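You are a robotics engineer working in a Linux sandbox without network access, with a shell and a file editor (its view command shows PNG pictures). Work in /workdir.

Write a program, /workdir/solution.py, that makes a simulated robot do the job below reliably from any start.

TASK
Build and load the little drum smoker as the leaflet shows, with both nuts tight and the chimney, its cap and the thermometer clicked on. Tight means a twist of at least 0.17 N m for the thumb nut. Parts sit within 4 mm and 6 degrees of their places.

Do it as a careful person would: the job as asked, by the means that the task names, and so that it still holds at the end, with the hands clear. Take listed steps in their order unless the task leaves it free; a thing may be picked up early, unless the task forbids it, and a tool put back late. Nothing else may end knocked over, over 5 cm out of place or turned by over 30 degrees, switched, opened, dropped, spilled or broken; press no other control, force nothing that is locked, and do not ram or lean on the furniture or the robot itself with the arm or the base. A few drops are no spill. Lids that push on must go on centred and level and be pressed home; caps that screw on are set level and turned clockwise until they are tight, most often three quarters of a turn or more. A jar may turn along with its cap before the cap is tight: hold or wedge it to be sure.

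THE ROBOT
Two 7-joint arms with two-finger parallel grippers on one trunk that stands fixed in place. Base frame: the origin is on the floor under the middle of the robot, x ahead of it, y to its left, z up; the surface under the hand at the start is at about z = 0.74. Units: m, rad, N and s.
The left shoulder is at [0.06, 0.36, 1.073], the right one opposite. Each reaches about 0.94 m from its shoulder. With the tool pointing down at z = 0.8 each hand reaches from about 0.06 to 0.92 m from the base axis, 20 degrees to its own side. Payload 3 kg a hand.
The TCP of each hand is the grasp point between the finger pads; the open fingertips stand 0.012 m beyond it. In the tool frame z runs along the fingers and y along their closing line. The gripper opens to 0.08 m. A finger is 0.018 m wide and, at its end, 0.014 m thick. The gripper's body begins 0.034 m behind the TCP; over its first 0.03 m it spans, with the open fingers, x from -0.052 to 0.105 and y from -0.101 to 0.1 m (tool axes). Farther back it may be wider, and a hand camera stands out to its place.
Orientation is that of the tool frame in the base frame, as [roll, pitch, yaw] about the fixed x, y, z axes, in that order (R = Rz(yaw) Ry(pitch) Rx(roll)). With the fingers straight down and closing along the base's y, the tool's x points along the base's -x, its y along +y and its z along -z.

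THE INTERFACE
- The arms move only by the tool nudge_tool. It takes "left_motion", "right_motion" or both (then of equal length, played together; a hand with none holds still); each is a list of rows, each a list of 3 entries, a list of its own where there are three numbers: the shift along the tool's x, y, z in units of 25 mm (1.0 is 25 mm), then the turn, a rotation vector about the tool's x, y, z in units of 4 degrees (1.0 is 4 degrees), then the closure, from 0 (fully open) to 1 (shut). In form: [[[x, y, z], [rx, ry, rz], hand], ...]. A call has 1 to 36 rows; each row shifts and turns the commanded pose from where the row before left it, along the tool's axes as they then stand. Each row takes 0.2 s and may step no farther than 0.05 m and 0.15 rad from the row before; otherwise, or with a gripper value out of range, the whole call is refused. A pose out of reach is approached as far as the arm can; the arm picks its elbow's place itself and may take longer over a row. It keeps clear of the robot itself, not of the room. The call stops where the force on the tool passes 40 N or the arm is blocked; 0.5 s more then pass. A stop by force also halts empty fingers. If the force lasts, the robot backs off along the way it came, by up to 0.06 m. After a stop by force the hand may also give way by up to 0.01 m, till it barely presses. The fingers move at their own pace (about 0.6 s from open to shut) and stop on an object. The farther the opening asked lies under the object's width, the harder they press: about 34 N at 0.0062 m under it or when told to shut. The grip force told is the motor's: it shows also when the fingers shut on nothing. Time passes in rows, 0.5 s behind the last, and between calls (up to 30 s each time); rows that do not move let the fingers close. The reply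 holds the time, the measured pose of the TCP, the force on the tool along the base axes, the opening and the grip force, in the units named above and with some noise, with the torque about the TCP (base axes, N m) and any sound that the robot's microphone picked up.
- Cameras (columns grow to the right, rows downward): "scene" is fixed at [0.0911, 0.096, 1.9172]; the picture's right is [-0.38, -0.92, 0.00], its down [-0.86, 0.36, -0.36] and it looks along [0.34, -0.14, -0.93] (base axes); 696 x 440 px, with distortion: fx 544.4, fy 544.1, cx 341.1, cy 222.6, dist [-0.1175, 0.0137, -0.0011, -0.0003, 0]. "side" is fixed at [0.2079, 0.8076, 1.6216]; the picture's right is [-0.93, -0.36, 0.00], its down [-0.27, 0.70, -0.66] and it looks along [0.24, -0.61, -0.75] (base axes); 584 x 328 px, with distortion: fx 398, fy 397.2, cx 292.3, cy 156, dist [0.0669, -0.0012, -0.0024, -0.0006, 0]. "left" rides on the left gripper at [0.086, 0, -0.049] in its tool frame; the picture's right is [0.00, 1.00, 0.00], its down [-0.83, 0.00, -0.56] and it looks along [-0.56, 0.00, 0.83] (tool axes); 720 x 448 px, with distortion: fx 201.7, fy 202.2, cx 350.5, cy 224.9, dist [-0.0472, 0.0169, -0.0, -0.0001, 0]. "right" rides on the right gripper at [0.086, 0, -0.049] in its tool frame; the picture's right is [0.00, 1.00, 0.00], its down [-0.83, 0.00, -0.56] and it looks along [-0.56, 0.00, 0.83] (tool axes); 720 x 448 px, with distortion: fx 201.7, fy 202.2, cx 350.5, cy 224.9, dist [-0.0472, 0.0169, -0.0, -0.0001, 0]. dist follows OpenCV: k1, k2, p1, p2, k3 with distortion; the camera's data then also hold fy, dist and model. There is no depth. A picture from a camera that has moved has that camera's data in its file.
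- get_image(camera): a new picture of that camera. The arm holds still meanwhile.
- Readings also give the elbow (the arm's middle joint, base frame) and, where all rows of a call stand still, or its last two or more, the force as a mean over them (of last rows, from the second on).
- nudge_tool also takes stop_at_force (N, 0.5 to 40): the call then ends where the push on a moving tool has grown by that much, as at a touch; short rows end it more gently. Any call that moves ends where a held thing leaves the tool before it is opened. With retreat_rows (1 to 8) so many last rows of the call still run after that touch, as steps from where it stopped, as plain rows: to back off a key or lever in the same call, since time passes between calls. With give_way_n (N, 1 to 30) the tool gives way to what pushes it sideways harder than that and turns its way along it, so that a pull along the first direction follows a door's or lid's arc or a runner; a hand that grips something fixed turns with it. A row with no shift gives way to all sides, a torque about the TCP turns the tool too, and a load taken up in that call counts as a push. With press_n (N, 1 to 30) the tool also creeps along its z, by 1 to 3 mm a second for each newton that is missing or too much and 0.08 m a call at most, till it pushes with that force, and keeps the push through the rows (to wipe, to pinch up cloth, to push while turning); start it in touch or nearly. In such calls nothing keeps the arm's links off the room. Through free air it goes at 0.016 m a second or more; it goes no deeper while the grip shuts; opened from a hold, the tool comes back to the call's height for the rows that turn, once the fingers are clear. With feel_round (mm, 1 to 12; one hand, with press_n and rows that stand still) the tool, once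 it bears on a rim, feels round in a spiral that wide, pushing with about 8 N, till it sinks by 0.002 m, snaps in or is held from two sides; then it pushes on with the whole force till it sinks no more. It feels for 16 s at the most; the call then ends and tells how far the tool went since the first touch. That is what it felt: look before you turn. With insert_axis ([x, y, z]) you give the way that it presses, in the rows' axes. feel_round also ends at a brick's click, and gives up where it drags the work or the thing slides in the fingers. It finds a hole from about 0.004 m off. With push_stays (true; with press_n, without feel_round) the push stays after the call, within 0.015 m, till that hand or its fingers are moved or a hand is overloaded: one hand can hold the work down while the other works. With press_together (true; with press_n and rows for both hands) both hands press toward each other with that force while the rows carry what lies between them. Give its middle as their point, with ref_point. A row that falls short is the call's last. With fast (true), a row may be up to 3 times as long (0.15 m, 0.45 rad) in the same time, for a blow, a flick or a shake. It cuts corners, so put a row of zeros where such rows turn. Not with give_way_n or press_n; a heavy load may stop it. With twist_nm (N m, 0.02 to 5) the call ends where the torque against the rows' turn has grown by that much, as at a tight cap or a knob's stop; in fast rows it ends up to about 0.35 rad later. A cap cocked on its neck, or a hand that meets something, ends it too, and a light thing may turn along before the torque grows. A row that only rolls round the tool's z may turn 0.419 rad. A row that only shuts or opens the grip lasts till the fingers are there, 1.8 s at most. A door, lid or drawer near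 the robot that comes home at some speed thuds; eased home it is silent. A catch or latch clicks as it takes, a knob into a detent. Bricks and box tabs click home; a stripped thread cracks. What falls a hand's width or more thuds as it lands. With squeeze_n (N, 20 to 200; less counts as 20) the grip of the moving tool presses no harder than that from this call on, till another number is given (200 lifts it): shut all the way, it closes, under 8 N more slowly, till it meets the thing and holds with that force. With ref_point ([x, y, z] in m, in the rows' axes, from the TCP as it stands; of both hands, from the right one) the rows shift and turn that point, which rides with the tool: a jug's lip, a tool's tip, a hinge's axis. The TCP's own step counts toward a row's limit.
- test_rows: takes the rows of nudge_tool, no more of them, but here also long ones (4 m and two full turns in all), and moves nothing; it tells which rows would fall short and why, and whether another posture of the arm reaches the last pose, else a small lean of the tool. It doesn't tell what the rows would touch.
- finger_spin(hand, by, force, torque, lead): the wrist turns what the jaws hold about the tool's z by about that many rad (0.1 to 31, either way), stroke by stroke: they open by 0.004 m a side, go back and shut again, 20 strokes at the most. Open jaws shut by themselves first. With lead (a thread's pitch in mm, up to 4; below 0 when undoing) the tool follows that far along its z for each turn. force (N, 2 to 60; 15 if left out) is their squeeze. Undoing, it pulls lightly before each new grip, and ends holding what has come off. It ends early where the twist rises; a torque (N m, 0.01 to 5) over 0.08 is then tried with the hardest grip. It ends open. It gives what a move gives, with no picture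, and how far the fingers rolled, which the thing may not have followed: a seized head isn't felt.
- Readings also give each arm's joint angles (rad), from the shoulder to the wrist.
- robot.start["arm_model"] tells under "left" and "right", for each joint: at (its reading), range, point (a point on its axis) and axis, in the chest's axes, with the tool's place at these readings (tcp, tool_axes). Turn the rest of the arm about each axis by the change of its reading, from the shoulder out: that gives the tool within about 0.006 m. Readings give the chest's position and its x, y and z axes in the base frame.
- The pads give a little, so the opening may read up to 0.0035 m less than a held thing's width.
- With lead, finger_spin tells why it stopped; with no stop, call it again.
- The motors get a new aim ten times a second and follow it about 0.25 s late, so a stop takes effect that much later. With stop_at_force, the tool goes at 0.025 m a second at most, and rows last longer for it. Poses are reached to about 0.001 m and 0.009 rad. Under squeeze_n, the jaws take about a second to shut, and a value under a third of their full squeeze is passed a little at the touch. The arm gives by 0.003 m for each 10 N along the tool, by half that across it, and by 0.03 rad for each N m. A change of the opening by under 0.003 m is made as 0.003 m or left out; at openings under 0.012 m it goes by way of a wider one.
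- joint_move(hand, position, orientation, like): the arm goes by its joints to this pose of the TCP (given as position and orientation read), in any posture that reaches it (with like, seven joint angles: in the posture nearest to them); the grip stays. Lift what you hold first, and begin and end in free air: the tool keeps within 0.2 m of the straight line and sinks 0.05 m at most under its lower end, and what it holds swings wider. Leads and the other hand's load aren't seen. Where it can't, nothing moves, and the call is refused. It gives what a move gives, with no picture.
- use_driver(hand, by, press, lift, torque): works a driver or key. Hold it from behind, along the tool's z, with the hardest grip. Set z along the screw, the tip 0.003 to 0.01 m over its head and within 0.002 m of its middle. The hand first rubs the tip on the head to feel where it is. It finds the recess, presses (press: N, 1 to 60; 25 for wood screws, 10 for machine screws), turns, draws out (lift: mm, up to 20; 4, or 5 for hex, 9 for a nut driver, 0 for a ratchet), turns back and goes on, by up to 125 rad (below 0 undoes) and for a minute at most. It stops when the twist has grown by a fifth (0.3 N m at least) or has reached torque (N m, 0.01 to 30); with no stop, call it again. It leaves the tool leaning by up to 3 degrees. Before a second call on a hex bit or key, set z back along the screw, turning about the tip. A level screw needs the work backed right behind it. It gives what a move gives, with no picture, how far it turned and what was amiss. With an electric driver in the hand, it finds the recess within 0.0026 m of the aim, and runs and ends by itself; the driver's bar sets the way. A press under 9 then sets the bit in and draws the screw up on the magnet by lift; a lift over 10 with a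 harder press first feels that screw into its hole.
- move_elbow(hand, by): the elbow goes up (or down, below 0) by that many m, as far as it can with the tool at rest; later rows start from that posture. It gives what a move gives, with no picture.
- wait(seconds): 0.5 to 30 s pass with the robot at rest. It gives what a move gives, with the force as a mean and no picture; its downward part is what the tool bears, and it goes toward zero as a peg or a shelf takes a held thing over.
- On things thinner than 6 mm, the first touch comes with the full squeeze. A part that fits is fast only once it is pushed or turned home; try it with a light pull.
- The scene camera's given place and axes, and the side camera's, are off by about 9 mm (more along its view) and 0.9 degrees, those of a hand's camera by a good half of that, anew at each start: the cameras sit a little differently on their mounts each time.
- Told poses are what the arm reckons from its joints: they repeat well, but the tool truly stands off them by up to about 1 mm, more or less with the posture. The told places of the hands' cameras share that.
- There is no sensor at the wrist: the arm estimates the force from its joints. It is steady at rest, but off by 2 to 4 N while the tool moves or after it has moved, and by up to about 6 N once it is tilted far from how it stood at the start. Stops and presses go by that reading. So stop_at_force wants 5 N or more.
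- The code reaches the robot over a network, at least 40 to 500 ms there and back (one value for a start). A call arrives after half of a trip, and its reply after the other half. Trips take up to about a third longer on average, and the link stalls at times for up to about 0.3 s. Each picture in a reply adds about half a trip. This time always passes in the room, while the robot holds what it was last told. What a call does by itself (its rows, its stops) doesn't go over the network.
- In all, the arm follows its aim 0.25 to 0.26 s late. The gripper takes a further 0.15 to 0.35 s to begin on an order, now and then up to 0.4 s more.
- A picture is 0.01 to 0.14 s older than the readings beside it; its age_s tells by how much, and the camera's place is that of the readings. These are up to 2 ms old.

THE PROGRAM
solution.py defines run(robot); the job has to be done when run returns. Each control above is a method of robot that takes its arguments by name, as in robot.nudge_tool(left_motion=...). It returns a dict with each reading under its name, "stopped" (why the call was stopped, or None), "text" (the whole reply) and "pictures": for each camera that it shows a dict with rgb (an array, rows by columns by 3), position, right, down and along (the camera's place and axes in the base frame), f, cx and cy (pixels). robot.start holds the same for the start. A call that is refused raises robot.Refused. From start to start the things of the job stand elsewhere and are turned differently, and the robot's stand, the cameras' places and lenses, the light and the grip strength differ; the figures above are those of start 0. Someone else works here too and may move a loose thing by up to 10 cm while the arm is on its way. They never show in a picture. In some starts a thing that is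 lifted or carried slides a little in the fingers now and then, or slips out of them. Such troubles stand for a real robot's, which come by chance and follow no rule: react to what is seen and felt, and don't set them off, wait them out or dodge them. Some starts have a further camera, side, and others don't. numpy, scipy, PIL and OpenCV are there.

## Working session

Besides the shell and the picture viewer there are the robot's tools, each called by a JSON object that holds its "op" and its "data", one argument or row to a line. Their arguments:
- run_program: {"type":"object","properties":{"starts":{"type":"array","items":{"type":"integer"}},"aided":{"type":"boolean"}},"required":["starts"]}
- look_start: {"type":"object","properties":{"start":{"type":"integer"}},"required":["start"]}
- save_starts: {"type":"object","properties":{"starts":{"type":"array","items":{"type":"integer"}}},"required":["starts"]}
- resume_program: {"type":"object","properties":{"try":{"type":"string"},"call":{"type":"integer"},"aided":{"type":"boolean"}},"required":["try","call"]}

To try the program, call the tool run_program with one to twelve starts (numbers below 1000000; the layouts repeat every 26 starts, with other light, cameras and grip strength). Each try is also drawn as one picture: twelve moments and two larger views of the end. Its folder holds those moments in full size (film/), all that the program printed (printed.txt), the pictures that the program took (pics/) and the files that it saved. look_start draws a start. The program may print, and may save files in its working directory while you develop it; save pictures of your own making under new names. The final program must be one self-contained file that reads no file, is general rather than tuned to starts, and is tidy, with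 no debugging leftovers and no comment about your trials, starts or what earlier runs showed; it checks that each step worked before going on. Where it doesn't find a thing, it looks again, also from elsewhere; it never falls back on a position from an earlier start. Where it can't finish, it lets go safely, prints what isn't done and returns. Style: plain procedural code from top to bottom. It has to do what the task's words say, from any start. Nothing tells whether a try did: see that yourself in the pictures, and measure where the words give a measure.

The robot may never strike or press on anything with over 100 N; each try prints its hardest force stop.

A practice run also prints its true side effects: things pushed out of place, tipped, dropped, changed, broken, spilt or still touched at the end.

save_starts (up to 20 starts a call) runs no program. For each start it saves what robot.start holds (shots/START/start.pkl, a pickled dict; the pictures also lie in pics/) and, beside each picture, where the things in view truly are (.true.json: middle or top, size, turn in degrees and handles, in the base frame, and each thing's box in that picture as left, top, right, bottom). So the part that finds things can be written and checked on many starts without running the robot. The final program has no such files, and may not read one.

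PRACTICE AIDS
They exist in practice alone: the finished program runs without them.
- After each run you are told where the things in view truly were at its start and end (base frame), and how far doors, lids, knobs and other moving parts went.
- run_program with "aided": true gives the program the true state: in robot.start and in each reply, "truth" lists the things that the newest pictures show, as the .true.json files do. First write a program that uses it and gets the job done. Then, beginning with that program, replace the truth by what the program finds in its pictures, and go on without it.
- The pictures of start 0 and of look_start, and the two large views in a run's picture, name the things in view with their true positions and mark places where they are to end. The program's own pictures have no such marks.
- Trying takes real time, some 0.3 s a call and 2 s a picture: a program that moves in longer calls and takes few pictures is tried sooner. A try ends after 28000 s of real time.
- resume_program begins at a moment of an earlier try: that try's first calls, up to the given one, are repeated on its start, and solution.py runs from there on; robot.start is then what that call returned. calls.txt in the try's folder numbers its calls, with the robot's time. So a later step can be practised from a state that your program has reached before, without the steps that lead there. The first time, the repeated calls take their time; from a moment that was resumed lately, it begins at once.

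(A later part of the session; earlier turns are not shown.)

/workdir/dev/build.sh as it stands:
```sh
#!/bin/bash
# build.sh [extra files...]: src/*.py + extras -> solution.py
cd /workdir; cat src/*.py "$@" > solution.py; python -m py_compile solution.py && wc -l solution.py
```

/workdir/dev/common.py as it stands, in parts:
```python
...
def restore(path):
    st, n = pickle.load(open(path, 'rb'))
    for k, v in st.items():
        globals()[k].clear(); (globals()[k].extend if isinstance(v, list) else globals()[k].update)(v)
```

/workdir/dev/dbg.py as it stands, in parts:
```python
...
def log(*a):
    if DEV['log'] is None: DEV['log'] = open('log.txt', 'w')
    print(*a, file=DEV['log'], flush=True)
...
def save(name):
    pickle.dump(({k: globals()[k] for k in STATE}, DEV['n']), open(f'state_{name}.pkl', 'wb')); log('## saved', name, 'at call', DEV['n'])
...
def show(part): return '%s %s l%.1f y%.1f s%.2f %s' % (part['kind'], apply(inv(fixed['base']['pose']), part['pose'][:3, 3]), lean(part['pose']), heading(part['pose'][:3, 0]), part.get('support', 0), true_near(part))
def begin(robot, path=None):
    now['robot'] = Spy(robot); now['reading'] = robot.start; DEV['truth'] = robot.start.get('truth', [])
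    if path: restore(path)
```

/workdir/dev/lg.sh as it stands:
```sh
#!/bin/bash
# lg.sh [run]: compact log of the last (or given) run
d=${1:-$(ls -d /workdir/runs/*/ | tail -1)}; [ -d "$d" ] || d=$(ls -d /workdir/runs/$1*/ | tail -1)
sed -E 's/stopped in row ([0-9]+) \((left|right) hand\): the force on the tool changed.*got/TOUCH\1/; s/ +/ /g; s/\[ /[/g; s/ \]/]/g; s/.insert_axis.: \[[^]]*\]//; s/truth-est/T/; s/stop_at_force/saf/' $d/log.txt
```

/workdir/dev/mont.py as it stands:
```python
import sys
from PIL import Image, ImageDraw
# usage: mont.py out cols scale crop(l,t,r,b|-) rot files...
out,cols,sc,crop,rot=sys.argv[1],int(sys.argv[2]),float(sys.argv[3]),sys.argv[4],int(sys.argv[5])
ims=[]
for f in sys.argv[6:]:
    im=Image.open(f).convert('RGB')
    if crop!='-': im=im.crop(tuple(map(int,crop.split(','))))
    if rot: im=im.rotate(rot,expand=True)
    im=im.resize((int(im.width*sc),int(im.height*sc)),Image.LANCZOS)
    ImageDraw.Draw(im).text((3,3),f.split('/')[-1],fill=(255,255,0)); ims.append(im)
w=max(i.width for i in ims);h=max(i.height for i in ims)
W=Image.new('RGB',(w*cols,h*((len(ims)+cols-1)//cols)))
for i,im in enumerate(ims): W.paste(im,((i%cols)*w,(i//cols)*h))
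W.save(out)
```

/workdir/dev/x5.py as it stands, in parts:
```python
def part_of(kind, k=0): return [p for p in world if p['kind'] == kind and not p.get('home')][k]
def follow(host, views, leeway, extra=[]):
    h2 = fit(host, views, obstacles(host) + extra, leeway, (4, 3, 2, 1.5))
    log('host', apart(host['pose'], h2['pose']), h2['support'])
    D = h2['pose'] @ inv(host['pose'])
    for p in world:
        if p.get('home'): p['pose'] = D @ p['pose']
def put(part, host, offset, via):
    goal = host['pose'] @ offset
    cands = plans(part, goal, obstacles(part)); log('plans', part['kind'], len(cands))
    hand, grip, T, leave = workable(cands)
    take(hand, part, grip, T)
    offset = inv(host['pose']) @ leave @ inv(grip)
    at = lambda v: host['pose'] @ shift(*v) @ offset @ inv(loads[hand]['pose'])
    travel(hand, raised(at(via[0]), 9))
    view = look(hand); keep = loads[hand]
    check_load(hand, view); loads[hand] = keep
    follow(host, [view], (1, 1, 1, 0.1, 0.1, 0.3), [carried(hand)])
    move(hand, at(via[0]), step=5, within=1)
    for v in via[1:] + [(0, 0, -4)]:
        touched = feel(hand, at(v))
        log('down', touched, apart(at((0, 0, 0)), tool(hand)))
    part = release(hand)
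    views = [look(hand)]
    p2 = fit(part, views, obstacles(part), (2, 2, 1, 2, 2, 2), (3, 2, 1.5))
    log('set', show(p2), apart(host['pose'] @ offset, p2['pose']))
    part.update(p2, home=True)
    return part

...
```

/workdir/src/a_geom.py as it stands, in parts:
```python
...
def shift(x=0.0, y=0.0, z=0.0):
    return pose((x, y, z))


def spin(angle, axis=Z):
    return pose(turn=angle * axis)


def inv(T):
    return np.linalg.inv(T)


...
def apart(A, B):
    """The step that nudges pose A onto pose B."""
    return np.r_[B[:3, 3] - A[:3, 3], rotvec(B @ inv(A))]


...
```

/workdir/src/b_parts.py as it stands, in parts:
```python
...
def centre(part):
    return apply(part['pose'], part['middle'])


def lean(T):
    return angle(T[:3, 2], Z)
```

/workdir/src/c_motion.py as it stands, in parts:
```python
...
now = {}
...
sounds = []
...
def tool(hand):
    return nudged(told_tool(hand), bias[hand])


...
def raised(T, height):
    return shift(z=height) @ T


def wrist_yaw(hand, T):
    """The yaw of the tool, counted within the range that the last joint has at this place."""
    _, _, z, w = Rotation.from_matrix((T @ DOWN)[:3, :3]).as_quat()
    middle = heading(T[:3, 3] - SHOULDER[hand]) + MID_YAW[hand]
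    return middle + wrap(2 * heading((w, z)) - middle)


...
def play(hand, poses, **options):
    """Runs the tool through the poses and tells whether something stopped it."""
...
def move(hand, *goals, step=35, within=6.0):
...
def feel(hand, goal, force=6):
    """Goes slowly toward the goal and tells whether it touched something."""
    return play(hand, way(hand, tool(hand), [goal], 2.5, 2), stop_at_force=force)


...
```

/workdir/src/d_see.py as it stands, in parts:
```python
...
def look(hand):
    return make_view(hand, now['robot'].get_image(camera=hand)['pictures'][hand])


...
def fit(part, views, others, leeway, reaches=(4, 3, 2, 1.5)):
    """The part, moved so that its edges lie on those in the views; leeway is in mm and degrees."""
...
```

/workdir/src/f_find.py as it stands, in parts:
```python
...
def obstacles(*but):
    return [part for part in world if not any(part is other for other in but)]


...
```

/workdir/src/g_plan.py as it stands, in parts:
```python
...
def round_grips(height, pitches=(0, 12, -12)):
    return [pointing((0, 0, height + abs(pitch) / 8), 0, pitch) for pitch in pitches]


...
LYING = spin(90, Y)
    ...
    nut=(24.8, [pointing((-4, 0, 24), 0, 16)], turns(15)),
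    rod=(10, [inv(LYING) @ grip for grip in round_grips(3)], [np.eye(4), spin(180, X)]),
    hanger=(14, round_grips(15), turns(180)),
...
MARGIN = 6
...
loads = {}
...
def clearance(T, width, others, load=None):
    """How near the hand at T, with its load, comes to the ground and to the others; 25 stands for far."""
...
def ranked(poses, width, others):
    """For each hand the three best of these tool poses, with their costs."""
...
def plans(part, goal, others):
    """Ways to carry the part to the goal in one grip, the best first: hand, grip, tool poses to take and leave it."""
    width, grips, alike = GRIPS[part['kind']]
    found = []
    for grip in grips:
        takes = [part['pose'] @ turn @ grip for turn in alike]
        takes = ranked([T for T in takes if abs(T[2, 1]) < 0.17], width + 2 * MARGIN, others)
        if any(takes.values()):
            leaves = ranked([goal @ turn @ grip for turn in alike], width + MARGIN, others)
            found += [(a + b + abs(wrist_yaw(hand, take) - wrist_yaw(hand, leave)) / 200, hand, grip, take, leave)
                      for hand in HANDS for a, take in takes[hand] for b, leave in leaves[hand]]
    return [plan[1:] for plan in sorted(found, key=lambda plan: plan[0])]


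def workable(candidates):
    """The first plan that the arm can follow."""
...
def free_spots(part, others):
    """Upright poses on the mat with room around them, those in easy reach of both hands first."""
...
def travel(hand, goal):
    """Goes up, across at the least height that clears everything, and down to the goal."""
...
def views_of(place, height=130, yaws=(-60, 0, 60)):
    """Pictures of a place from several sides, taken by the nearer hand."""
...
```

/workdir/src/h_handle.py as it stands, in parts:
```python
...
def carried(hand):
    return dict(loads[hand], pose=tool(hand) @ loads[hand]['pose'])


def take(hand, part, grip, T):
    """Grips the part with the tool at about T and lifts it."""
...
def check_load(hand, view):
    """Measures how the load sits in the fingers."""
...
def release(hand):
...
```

```bash
cd /workdir && python - <<'E'
s=open('src/g_plan.py').read()
s=s.replace("rod=(10, [inv(LYING) @ grip for grip in round_grips(3)], [np.eye(4), spin(180, X)]),",
"""rod=(10, [shift(z=along) @ inv(LYING) @ grip for along in (0, -20, 20, -30, 30) for grip in round_grips(5)],
         [flip @ spin(roll) for flip in (np.eye(4), spin(180, X)) for roll in (0, -8, 8, -15, 15)]),""")
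s=s.replace("""        takes = [part['pose'] @ turn @ grip for turn in alike]
        takes = ranked([T for T in takes if abs(T[2, 1]) < 0.17], width + 2 * MARGIN, others)
""","""        takes = ranked([part['pose'] @ turn @ grip for turn in alike], width + 2 * MARGIN, others)
        lever = np.linalg.norm(grip[:3, 3] - part['middle']) / 20
""").replace("found += [(a + b + abs(wrist_yaw(hand, take) - wrist_yaw(hand, leave)) / 200, hand, grip, take, leave)","found += [(a + b + lever + abs(wrist_yaw(hand, take) - wrist_yaw(hand, leave)) / 200, hand, grip, take, leave)")
open('src/g_plan.py','w').write(s)
E
cd dev; cat > t23.py <<'E'
from common import *
restore('/workdir/runs/014_start0/state_drum.pkl')
drum=[p for p in world if p['kind']=='drum'][0]
for part,y in zip([p for p in world if p['kind']=='rod'],(24,-24)):
    t=time.time(); c=plans(part,drum['pose']@shift(0,y,102)@LYING,obstacles(part)); print(len(c),time.time()-t)
    for h,g,a,b in c[:8]: print(h,g[:3,3],'%.0f %.0f | %.0f %.0f'%(wrist_yaw(h,a),180-lean(a),wrist_yaw(h,b),180-lean(b)),'%.1f %.1f'%(clearance(a,22,obstacles(part)),clearance(b,16,obstacles(part))))
E
python t23.py
```

```text
222 2.6481029987335205
left [-5.  0.  0.] -90 0 | -90 0 7.1 12.9
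right [-5.  0.  0.] 90 0 | 90 0 7.1 12.9
right [-5.  0.  0.] 90 0 | 90 8 7.1 7.8
left [-5.  0.  0.] -90 0 | -90 8 7.1 7.8
left [-5.  0.  0.] -90 0 | -90 8 7.1 6.2
right [ -5.   0. -20.] 90 0 | 90 8 7.1 7.8
right [-5.  0. 20.] 90 0 | 90 8 7.1 7.8
left [-5.  0. 20.] -90 0 | -90 8 7.1 7.8
75 3.093628168106079
left [ -5.   0. -20.] -90 8 | -90 8 5.4 7.8
left [ -5.   0. -20.] -90 8 | -90 0 5.4 5.4
left [ -5.   0. -30.] -90 0 | -90 8 5.8 6.0
left [ -5.   0. -30.] -90 8 | -90 8 5.4 6.0
left [-5.  0.  0.] -90 15 | -90 0 2.6 12.9
left [ -6.5   0.  -20. ] -90 12 | -89 14 5.4 6.8
right [-5.  0. 30.] 90 8 | 90 8 5.4 6.0
left [ -6.5   0.  -20. ] -91 14 | -89 14 5.2 6.8
```

```bash
cd /workdir && dev/build.sh dev/dbg.py dev/x5.py
```

```text
1123 solution.py
```

{"op": "resume_program", "data": {
  "try": "014_start0",
  "call": 176,
  "aided": true
}}

```text
start 0: the program ran to its end; ended at 660 s after 128 calls; force stops 0; side effects: none; picture: runs/023_start0/film.png
truly, at the start (base frame, m): charcoal basket middle [0.438, -0.307, 0.762], turned 93.0 degrees; briquette middle [0.725, -0.139, 0.769], turned -84.0 degrees; briquette middle [0.665, -0.139, 0.769], turned -124.0 degrees; briquette middle [0.551, -0.165, 0.769], turned -143.0 degrees; briquette middle [0.39, -0.141, 0.769], turned -10.0 degrees; hickory chunk middle [0.456, -0.203, 0.771], turned -74.0 degrees; smoker drum middle [0.505, 0.456, 0.812], turned -4.0 degrees; hanging rod middle [0.411, 0.12, 0.767], turned -90.0 degrees; hanging rod middle [0.466, 0.12, 0.767], turned -90.0 degrees; sausage hanger middle [0.537, 0.26, 0.817], turned 0.0 degrees; sausage hanger middle [0.577, 0.26, 0.817], turned 0.0 degrees; sausage hanger middle [0.617, 0.26, 0.817], turned 0.0 degrees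; sausage hanger middle [0.657, 0.26, 0.817], turned 0.0 degrees; smoker lid middle [0.707, -0.313, 0.785], turned -146.0 degrees; thumb nut middle [0.373, 0.0, 0.763], turned 140.0 degrees; thumb nut middle [0.472, -0.005, 0.763], turned -90.0 degrees
truly, at the end (base frame, m): charcoal basket middle [0.617, 0.055, 0.79], turned 91.0 degrees; briquette middle [0.575, 0.055, 0.8], turned -109.0 degrees; briquette middle [0.659, 0.055, 0.8], turned 81.0 degrees; smoker drum middle [0.616, 0.055, 0.882], turned -90.0 degrees; hanging rod middle [0.641, 0.057, 0.925], turned -90.0 degrees; hanging rod middle [0.592, 0.056, 0.925], turned -90.0 degrees; sausage hanger middle [0.617, 0.012, 0.897], turned -89.0 degrees; sausage hanger middle [0.616, 0.041, 0.897], turned -90.0 degrees; sausage hanger middle [0.616, 0.069, 0.897], turned -90.0 degrees; sausage hanger middle [0.616, 0.097, 0.897], turned -89.0 degrees; smoker lid middle [0.617, 0.055, 0.967], turned -90.0 degrees; thumb nut middle [0.373, 0.0, 0.763], turned 140.0 degrees; thumb nut middle [0.472, -0.005, 0.763], turned -90.0 degrees; chimney middle [0.374, -0.202, 0.766], turned 180.0 degrees; chimney cap middle [0.485, -0.075, 0.762], turned -90.0 degrees; lid thermometer middle [0.459, 0.297, 0.771], turned -115.0 degrees
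```

```bash
cd /workdir; dev/lg.sh | grep -v -E "^[0-9]+ (pic|t[0-9]+ . nudge [0-9]+ \[)" | grep -v -E "^above|down False|saf.: 8" | tail -n +12
```

```text
plans rod 75
at rod [-63.3 -154.5 18.1] l90.0 y-0.1 s0.57 T [4.6 1.4 -2.9] tilt 13 yaw -90.0 [-0.1 0.9 1.6 -0. -0. 0.1]
load [-0.9 -0. 3.7 -0. 0. -0.1] 0.86 in hand [-20.5 -0. 9.1] was rod [0.6 -13.4 208.8] l89.8 y-178.2 s0.00 T [0.5 1.4 -2.5] tilt 4 yaw -90.0
 now rod [1.6 -14. 205.2] l89.8 y-178.5 s0.86 T [1.1 2.4 1.1] tilt 4 yaw -90.0
host [0. 0.2 0.1 0. -0. 0.] 0.7068747168041594
212 t456 l nudge 7 {'saf': 6} [-19. -14.1 190.] y-90 l7.9 F [1.4 0.9 0.8] Mz0.01 gap 8.9/34 
213 t458 l nudge 4 {'saf': 6} [-18.8 -23.2 189.5] y-89 l8.2 F [1.7 1.5 1.5] Mz0.03 gap 8.9/34 
214 t460 l nudge 7 {'saf': 6} [-19. -23.4 180.8] y-90 l8.2 F [0.9 1.7 3.] Mz0.07 gap 8.9/34 TOUCH7 
down True [0.2 -0.1 2.4 -0.1 0.1 -0.1]
set rod [0.4 -24.6 175.3] l89.6 y-178.1 s0.59 T [0.8 1. -2.1] tilt 15 yaw -90.0 [-0.5 0.1 2.3 -0.4 0.1 -1.2]
## saved rods at call 218
plans hanger 6
at hanger [-204.8 -79.5 99.] l0.2 y-0.2 s0.60 T [0.4 -0.1 -0.4] tilt 0 yaw 0.0 [0. -0.1 0.2 -0.1 0.2 0.]
load [-5.1 -0. 3.3 -0.2 2.7 0.1] 0.60 in hand [-8.4 0. 19.4] was hanger [42.1 0. 279.2] l0.3 y-89.6 s0.00 T [1.3 1. 0.5] tilt 0 yaw -89.0
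 now hanger [46.5 0. 275.] l2.7 y-89.8 s0.60 T [1.2 3.7 4.7] tilt 0 yaw -89.0
host [-0.3 -0.2 -0.1 0. -0. -0.] 0.6556200448708495
231 t499 l nudge 36 {'saf': 6} [42.8 -0.4 197.2] y-90 l11.6 F [1.7 -0.1 -0.9] Mz0.04 gap 12.7/34 
232 t500 l nudge 3 {'saf': 6} [43.1 -0.1 194.8] y-90 l11.6 F [1.4 0.6 0.] Mz0.05 gap 12.7/34 TOUCH3 
down True [0.2 -0.4 0.7 -0.3 -0.2 0.1]
set hanger [43.5 0.3 178.7] l0.7 y-89.7 s0.64 T [1.3 0.1 0.2] tilt 0 yaw -89.0 [0.2 -1.2 0.8 0.7 0.1 0.]
plans hanger 6
at hanger [-204.9 -39.1 98.8] l0.1 y0.5 s0.60 T [0. -0.2 -0.1] tilt 0 yaw 0.0 [0.1 0.1 -0.1 0.2 -0.1 0.3]
load [-3.5 -0.1 2.7 0.1 1.8 0.5] 0.61 in hand [-6.4 -0.1 18.5] was hanger [13.3 1.3 278.7] l0.2 y-89.7 s0.00 T [1.2 0.5 0.1] tilt 0 yaw -90.0
 now hanger [16.2 1.2 275.4] l1.8 y-90.1 s0.61 T [1.5 2.3 3.5] tilt 0 yaw -90.0
host [0.1 0. -0.2 0. -0. 0.] 0.6526500243628833
249 t539 l nudge 36 {'saf': 6} [15.2 -0.3 197.1] y-90 l11.8 F [1. 0.7 -0.1] Mz-0.01 gap 12.7/34 
250 t541 l nudge 3 {'saf': 6} [15.3 -0.3 194.1] y-90 l11.8 F [0.2 0.6 1.1] Mz0.02 gap 12.7/34 TOUCH3 
down True [0.1 -0.3 0.5 -0.1 0. 0.1]
set hanger [15. -0.8 178.5] l0.5 y-90.1 s0.60 T [1.2 0.7 0.6] tilt 0 yaw -90.0 [-0.7 -0.7 0.5 0.5 -0.1 -0.3]
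plans hanger 4
at hanger [-204.9 -0.1 100.1] l0.2 y0.1 s0.63 T [1.2 -0.1 -1.2] tilt 0 yaw 0.0 [-0.5 -0.1 0.6 0.1 -0.1 0.1]
load [-6.2 -0.1 3.2 0.4 2.8 0.2] 0.59 in hand [-1.7 -0.1 19.7] was hanger [-13.5 0.1 278.9] l0.1 y-89.6 s0.00 T [0.2 -0.4 0.1] tilt 0 yaw -90.0
 now hanger [-6.8 0.1 277.1] l2.7 y-89.8 s0.59 T [0.5 4.6 1.9] tilt 0 yaw -90.0
host [0. 0.3 0.2 0. -0. -0.] 0.780389344815092
265 t577 l nudge 36 {'saf': 6} [-12.6 -0.5 198.3] y-90 l12.0 F [0.8 0.5 1.4] Mz0.09 gap 12.7/34 
266 t579 l nudge 3 {'saf': 6} [-12.3 -0.2 196.6] y-90 l12.0 F [0.3 0.8 2.2] Mz0.09 gap 12.7/34 TOUCH3 
down True [0.3 -0.4 1.7 -0.1 -0.2 0.2]
set hanger [-13.1 -0.9 179.6] l0.6 y-90.1 s0.62 T [1.2 0.2 -0.8] tilt 0 yaw -90.0 [-0.6 -0.6 1.6 0.6 -0. -0.4]
plans hanger 6
at hanger [-204.9 40.4 99.] l0.1 y-0.1 s0.57 T [0.5 -0.2 -0.4] tilt 0 yaw 0.0 [0.1 0.1 0.2 0. 0.1 -0.2]
load [-5.6 0. 3.9 0.1 2.4 0.3] 0.50 in hand [-9.2 -0. 19.4] was hanger [-40.9 -0.7 279.7] l0.2 y-89.8 s0.00 T [1. -0. 0.1] tilt 0 yaw -90.0
 now hanger [-36.2 -0.6 274.7] l2.2 y-90.0 s0.50 T [1. 3.3 5.] tilt 0 yaw -90.0
host [-0.2 -0. -0.3 0. 0. 0.] 0.742871697545035
282 t617 l nudge 36 {'saf': 6} [-41.6 -1. 196.9] y-89 l11.8 F [3.2 -0.2 2.4] Mz0.14 gap 12.7/34 
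283 t618 l nudge 3 {'saf': 6} [-41.6 -0.8 195.] y-89 l11.8 F [3.3 -0.8 3.2] Mz0.18 gap 12.7/34 TOUCH3 
down True [-0. -0.3 1.4 -0.1 0.2 -0.1]
set hanger [-41.1 -1. 179.] l0.6 y-89.4 s0.61 T [1.5 0.3 -0.] tilt 0 yaw -89.0 [-0.6 -0.6 1.1 0.5 -0.1 0.4]
## saved hangers at call 287
plans lid 27
at lid [367.9 92.2 0.5] l0.2 y-145.9 s0.67 T [-0. -0.5 0.4] tilt 0 yaw -146.0 [0. 0. 0.5 -0.6 0.8 -0.]
load [0. 0.1 -0.3 -0.2 0.1 -0.2] 0.66 in hand [0.1 0.1 56.8] was lid [-0.1 -1.5 205.6] l0.3 y-89.8 s0.00 T [1. -0.2 -0.1] tilt 0 yaw -90.0
 now lid [-0.1 -1.7 206.] l0.3 y-89.6 s0.66 T [1. -0.3 -0.4] tilt 0 yaw -90.0
host [0.5 -0.1 -0. 0. 0. 0.1] 0.546283510559775
300 t654 r nudge 9 {'saf': 6} [0.4 -0.2 238.7] y90 l1.1 F [-0.2 0.5 -4.] Mz0.10 gap 25.8/34 TOUCH9 
down True [0.1 0.6 3.2 0.1 -0. -0.2]
set lid [-0.8 -0.1 182.] l0.2 y-89.8 s0.79 T [1.1 -1. 0.6] tilt 0 yaw -90.0 [0.1 1.1 3.1 0.1 -0.1 -0.2]
## saved lid at call 304
real 501.1131887435913
```

```bash
cd /workdir && python - <<'E'
s=open('dev/x5.py').read()
s=s[:s.index("def put(")]+'''
def put(part, host, offset, depth, click=False):
    goal = host['pose'] @ offset
    cands = plans(part, goal, obstacles(part)); log('plans', part['kind'], len(cands))
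    hand, grip, T, leave = workable(cands)
    take(hand, part, grip, T)
    offset = inv(host['pose']) @ leave @ inv(grip)
    at = lambda z: host['pose'] @ shift(z=z) @ offset @ inv(loads[hand]['pose'])
    travel(hand, raised(at(depth), 9))
    view = look(hand); keep = loads[hand]
    check_load(hand, view); loads[hand] = keep
    if click: follow(host, [view], (1, 1, 1, 0.1, 0.1, 0.3), [carried(hand)])
    move(hand, at(depth), step=5, within=1)
    touched = feel(hand, at(-4))
    log('down', touched, apart(at(0), tool(hand)))
    if click:
        look(hand); axis = (-tool(hand)[2, :3]).tolist()
        if apart(at(0), tool(hand))[2] > depth - 8:
            play(hand, [tool(hand)] * 2, press_n=8, feel_round=4, insert_axis=axis); log('round', apart(at(0), tool(hand)), sounds)
        for f in 8, 12, 16, 22, 30:
            play(hand, [tool(hand)] * 6, press_n=f, insert_axis=axis); log('press', apart(at(0), tool(hand)), sounds)
            if sounds: break
        log(now['reading']['text'][:100], now['reading']['text'][-400:]); sounds.clear()
        look(hand)
    part = release(hand)
    views = [look(hand)]
    p2 = fit(part, views, obstacles(part), (2, 2, 1, 2, 2, 2), (3, 2, 1.5))
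    log('set', show(p2), apart(host['pose'] @ offset, p2['pose']))
    part.update(p2, home=click)
    return part

def run(robot):
    t0 = time.time()
    begin(robot, '/workdir/runs/023_start0/state_lid.pkl')
    lid = [p for p in world if p['kind'] == 'lid'][0]
    put(part_of('thermometer'), lid, shift(-46, 0, 40), 22, True); save('thermo')
    ch = part_of('chimney'); spots = free_spots(ch, obstacles(ch)); log('spot', spots[0][:3, 3])
    ch = put(ch, dict(pose=spots[0]), np.eye(4), 5); save('stood')
    if lean(ch['pose']) > 90: ch['pose'] = ch['pose'] @ shift(z=48) @ spin(180, X)
    ch = put(ch, lid, shift(45, 0, 38), 14, True); save('chimney')
    if lean(ch['pose']) > 90: ch['pose'] = ch['pose'] @ shift(z=48) @ spin(180, X)
    put(part_of('cap'), ch, shift(0, 0, 38), 14, True); save('cap')
    views_of(centre(ch), 40, (-100, -30, 40, 110))
    log('real', time.time() - t0)
'''
open('dev/x6.py','w').write(s)
E
dev/build.sh dev/dbg.py dev/x6.py; (for i in $(seq 40); do sleep 15; top -bn1 | sed -n '8,10p' | awk '{printf "%s %s; ", $9, $12}'; echo; done > /tmp/top.txt &)
```

```text
1131 solution.py
```

{"op": "resume_program", "data": {
  "try": "023_start0",
  "call": 304,
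  "aided": true
}}

```text
start 0: the program crashed; ended at 716 s after 27 calls; force stops 0; side effects: none; picture: runs/024_start0/film.png
truly, at the start (base frame, m): charcoal basket middle [0.438, -0.307, 0.762], turned 93.0 degrees; briquette middle [0.725, -0.139, 0.769], turned -84.0 degrees; briquette middle [0.665, -0.139, 0.769], turned -124.0 degrees; briquette middle [0.551, -0.165, 0.769], turned -143.0 degrees; briquette middle [0.39, -0.141, 0.769], turned -10.0 degrees; hickory chunk middle [0.456, -0.203, 0.771], turned -74.0 degrees; smoker drum middle [0.505, 0.456, 0.812], turned -4.0 degrees; hanging rod middle [0.411, 0.12, 0.767], turned -90.0 degrees; hanging rod middle [0.466, 0.12, 0.767], turned -90.0 degrees; sausage hanger middle [0.537, 0.26, 0.817], turned 0.0 degrees; sausage hanger middle [0.577, 0.26, 0.817], turned 0.0 degrees; sausage hanger middle [0.617, 0.26, 0.817], turned 0.0 degrees; sausage hanger middle [0.657, 0.26, 0.817], turned 0.0 degrees; smoker lid middle [0.707, -0.313, 0.785], turned -146.0 degrees; thumb nut middle [0.373, 0.0, 0.763], turned 140.0 degrees; thumb nut middle [0.472, -0.005, 0.763], turned -90.0 degrees
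truly, at the end (base frame, m): smoker drum middle [0.617, 0.055, 0.882], turned -90.0 degrees; hanging rod middle [0.641, 0.057, 0.925], turned -90.0 degrees; hanging rod middle [0.592, 0.056, 0.925], turned -90.0 degrees; sausage hanger middle [0.617, 0.012, 0.897], turned -89.0 degrees; sausage hanger middle [0.616, 0.041, 0.897], turned -90.0 degrees; sausage hanger middle [0.616, 0.069, 0.897], turned -90.0 degrees; sausage hanger middle [0.616, 0.097, 0.897], turned -89.0 degrees; smoker lid middle [0.617, 0.055, 0.967], turned -90.0 degrees; thumb nut middle [0.373, 0.0, 0.763], turned 140.0 degrees; thumb nut middle [0.472, -0.005, 0.763], turned -90.0 degrees; chimney middle [0.374, -0.202, 0.766], turned 180.0 degrees; chimney cap middle [0.485, -0.075, 0.762], turned -90.0 degrees; lid thermometer middle [0.617, 0.101, 0.992], turned -114.0 degrees; fire bowl middle [0.617, 0.055, 0.796], turned -90.0 degrees; green prep board middle [0.547, 0.055, 0.795], turned -90.0 degrees
Traceback (most recent call last):
  File "solution.py", line 1125, in run
    ch = put(ch, dict(pose=spots[0]), np.eye(4), 5); save('stood')
  File "solution.py", line 1093, in put
    take(hand, part, grip, T)
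    ~~~~^^^^^^^^^^^^^^^^^^^^^
  File "solution.py", line 956, in take
    travel(hand, raised(T, 60))
    ~~~~~~^^^^^^^^^^^^^^^^^^^^^
  File "solution.py", line 911, in travel
    return move(hand, *ends, goal)
  File "solution.py", line 369, in move
    raise Trouble(f'the {hand} hand fell short')
<run_path>.Trouble: the left hand fell short
```

```bash
cd /workdir; head -8 /tmp/top.txt; dev/lg.sh | grep -v -E "^[0-9]+ (pic|t[0-9]+ . nudge [0-9]+ \[)" | grep -v -E "^above|saf.: 8|^(left|right|chest)"
```

```text
0.0 process_a+; 0.0 kthreadd; 0.0 pool_work+; 
0.0 process_a+; 0.0 kthreadd; 0.0 pool_work+; 
0.0 process_a+; 0.0 kthreadd; 0.0 pool_work+; 
0.0 process_a+; 0.0 kthreadd; 0.0 pool_work+; 
0.0 process_a+; 0.0 kthreadd; 0.0 pool_work+; 
5.0 kdamond.0; 0.0 process_a+; 0.0 kthreadd; 
0.0 process_a+; 0.0 kthreadd; 0.0 pool_work+; 
0.0 process_a+; 0.0 kthreadd; 0.0 pool_work+; 
plans thermometer 63
at thermometer [-242. -158. 0.7] l0.1 y-74.9 s0.54 [0.1 0.7 -0.3 -0. -0.1 -0.]
load [0.7 -0.3 -1.8 0.8 0.1 -0.4] 0.53 in hand [17.8 -0.3 33.7] was thermometer [-47.3 0.4 253.6] l0.1 y-75.0 s0.00 
 now thermometer [-48.6 -0.3 255.] l0.9 y-75.0 s0.53 
host [-0.2 -1.3 0.6 -0. 0. -0.] 0.6908485179074435
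317 t693 l nudge 11 {'saf': 6} [-44.7 0.3 272.4] y-75 l24.7 F [0.6 1.9 -0.7] Mz0.10 gap 34.7/34 TOUCH7 
down True [0.5 0.2 10.5 -0.1 0.5 -0.2]
319 t696 l nudge 6 {'press_n': 8, } [-44.1 0.2 267.3] y-75 l24.8 F [0.2 1.3 7.2] Mz0.13 gap 34.7/34 
press [0.3 -0.4 5.4 -0.1 0.3 0.1] []
320 t698 l nudge 6 {'press_n': 12, } [-44.3 0.2 265.5] y-75 l24.9 F [-1.1 2.1 11.2] Mz0.12 gap 34.7/34 
press [0.3 -0.2 3.6 -0.2 0.2 0.1] []
321 t700 l nudge 6 {'press_n': 16, } [-44.4 -0.1 261.2] y-75 l25.0 F [-2.6 2.3 15.2] Mz0.09 gap 34.7/34 {'heard': 'snap'}
press [0. -0.2 -0.7 -0.2 0.1 0.] []
322 t702 l nudge 6 {'press_n': 22, } [-44.5 -0.1 261.1] y-75 l25.2 F [-4.4 2.4 22.4] Mz0.07 gap 34.7/34 
press [0. -0.1 -0.8 -0.4 -0.1 -0.] []
323 t704 l nudge 6 {'press_n': 30, } [-44.3 -0.1 259.8] y-75 l25.1 F [-5.8 2.6 29.3] Mz0.06 gap 34.7/34 
press [0. -0.3 -2.1 -0.2 -0.3 0.] []
clock: 704.2
set thermometer [-45.3 0.8 220.9] l1.1 y-75.0 s0.75 [1. -1.4 -1.3 -1.2 -0.4 -0.1]
## saved thermo at call 329
spot [430.5 104.3 751.5]
plans chimney 18
```

```bash
cd /workdir && dev/lg.sh | tail -8; ls runs/024_start0/film; python dev/mont.py v/a.png 3 1.6 200,90,520,370 180 $(ls runs/024_start0/pics/*.png | tail -6)
```

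```text
327 t710 l nudge 2 [-44.6 0.8 284.9] y-75 l25.1 F [-0.2 1.7 0.3] Mz0.03 gap 42.8/0 
328 t711 l nudge 2 [-44.3 0.5 324.7] y-75 l25.1 F [0. 0.4 -0.4] Mz0.09 gap 42.8/0 
329 pic left
set thermometer [-45.3 0.8 220.9] l1.1 y-75.0 s0.75 [1. -1.4 -1.3 -1.2 -0.4 -0.1]
## saved thermo at call 329
spot [430.5 104.3 751.5]
plans chimney 18
331 t716 l nudge 22 [196.7 -192.8 322.6] y-106 l34.9 F [0.5 1.9 0.3] Mz0.06 gap 42.8/0 {'left hand out of reach, approached as far as the arm can': 'row 12 (row 12: the arm would meet the other arm; short by 0.029 m and 0.105 rad)'}
00_380s.png
01_402s.png
02_425s.png
03_448s.png
04_477s.png
05_504s.png
06_560s.png
07_590s.png
08_622s.png
09_654s.png
10_689s.png
11_716s.png
```

View /workdir/v/a.png

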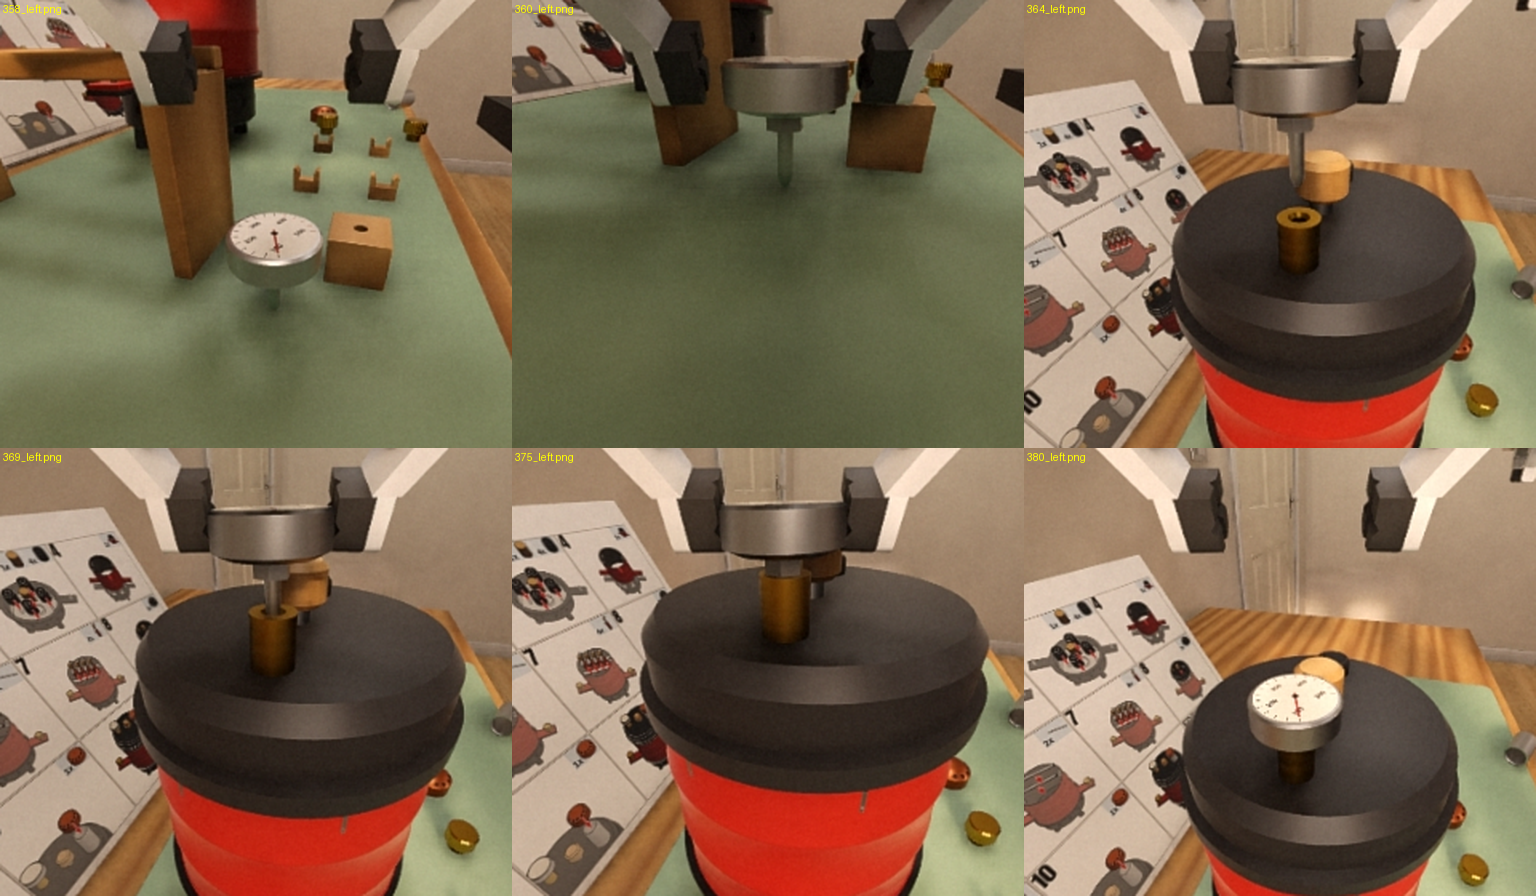

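View /workdir/runs/024_start0/film.png

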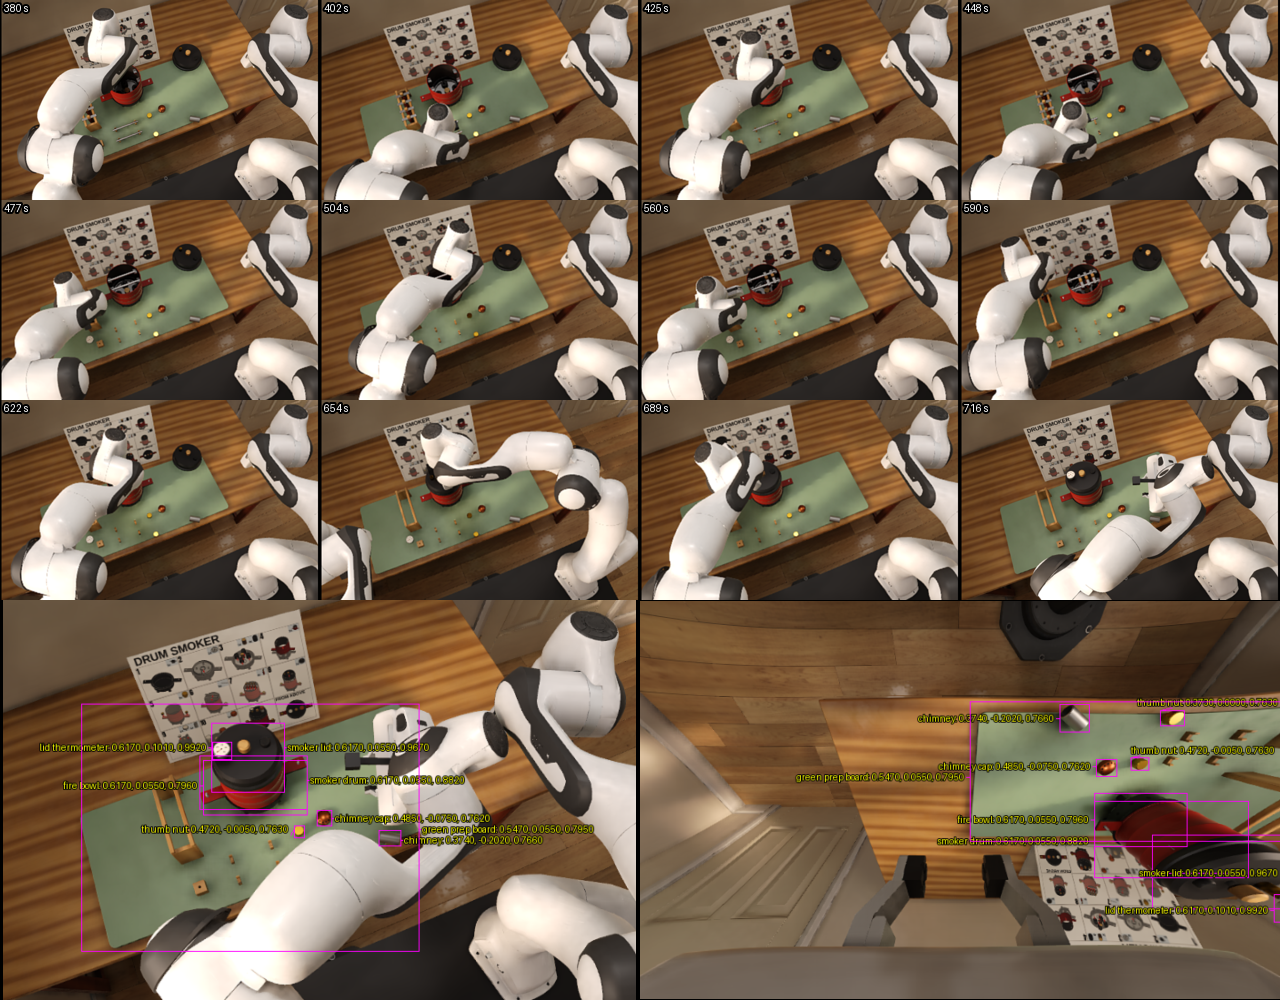

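```bash
cd /workdir && ls && wc -l src/*.py dev/*.py
```

```text
__pycache__
dev
pics
runs
shots
solution.py
src
start0
v
  195 src/a_geom.py
   74 src/b_parts.py
  119 src/c_motion.py
  189 src/d_see.py
   47 src/e_calib.py
  158 src/f_find.py
  156 src/g_plan.py
   56 src/h_handle.py
   40 src/i_survey.py
   40 dev/ba.py
   43 dev/common.py
   45 dev/dbg.py
   72 dev/dim.py
   24 dev/geo.py
   36 dev/lib0.py
   15 dev/mont.py
   28 dev/t0.py
    8 dev/t1.py
   12 dev/t10.py
   13 dev/t11.py
   21 dev/t12.py
   14 dev/t13.py
   22 dev/t14.py
    9 dev/t15.py
   10 dev/t16.py
    8 dev/t17.py
    7 dev/t18.py
   14 dev/t2.py
    9 dev/t20.py
   18 dev/t21.py
   13 dev/t22.py
    6 dev/t23.py
   32 dev/t3.py
   20 dev/t4.py
   33 dev/t5.py
    8 dev/t6.py
   26 dev/t7.py
    9 dev/t8.py
   11 dev/t9.py
   18 dev/x1.py
   12 dev/x2.py
   41 dev/x3.py
   18 dev/x4.py
   44 dev/x5.py
   52 dev/x6.py
 1845 total
```

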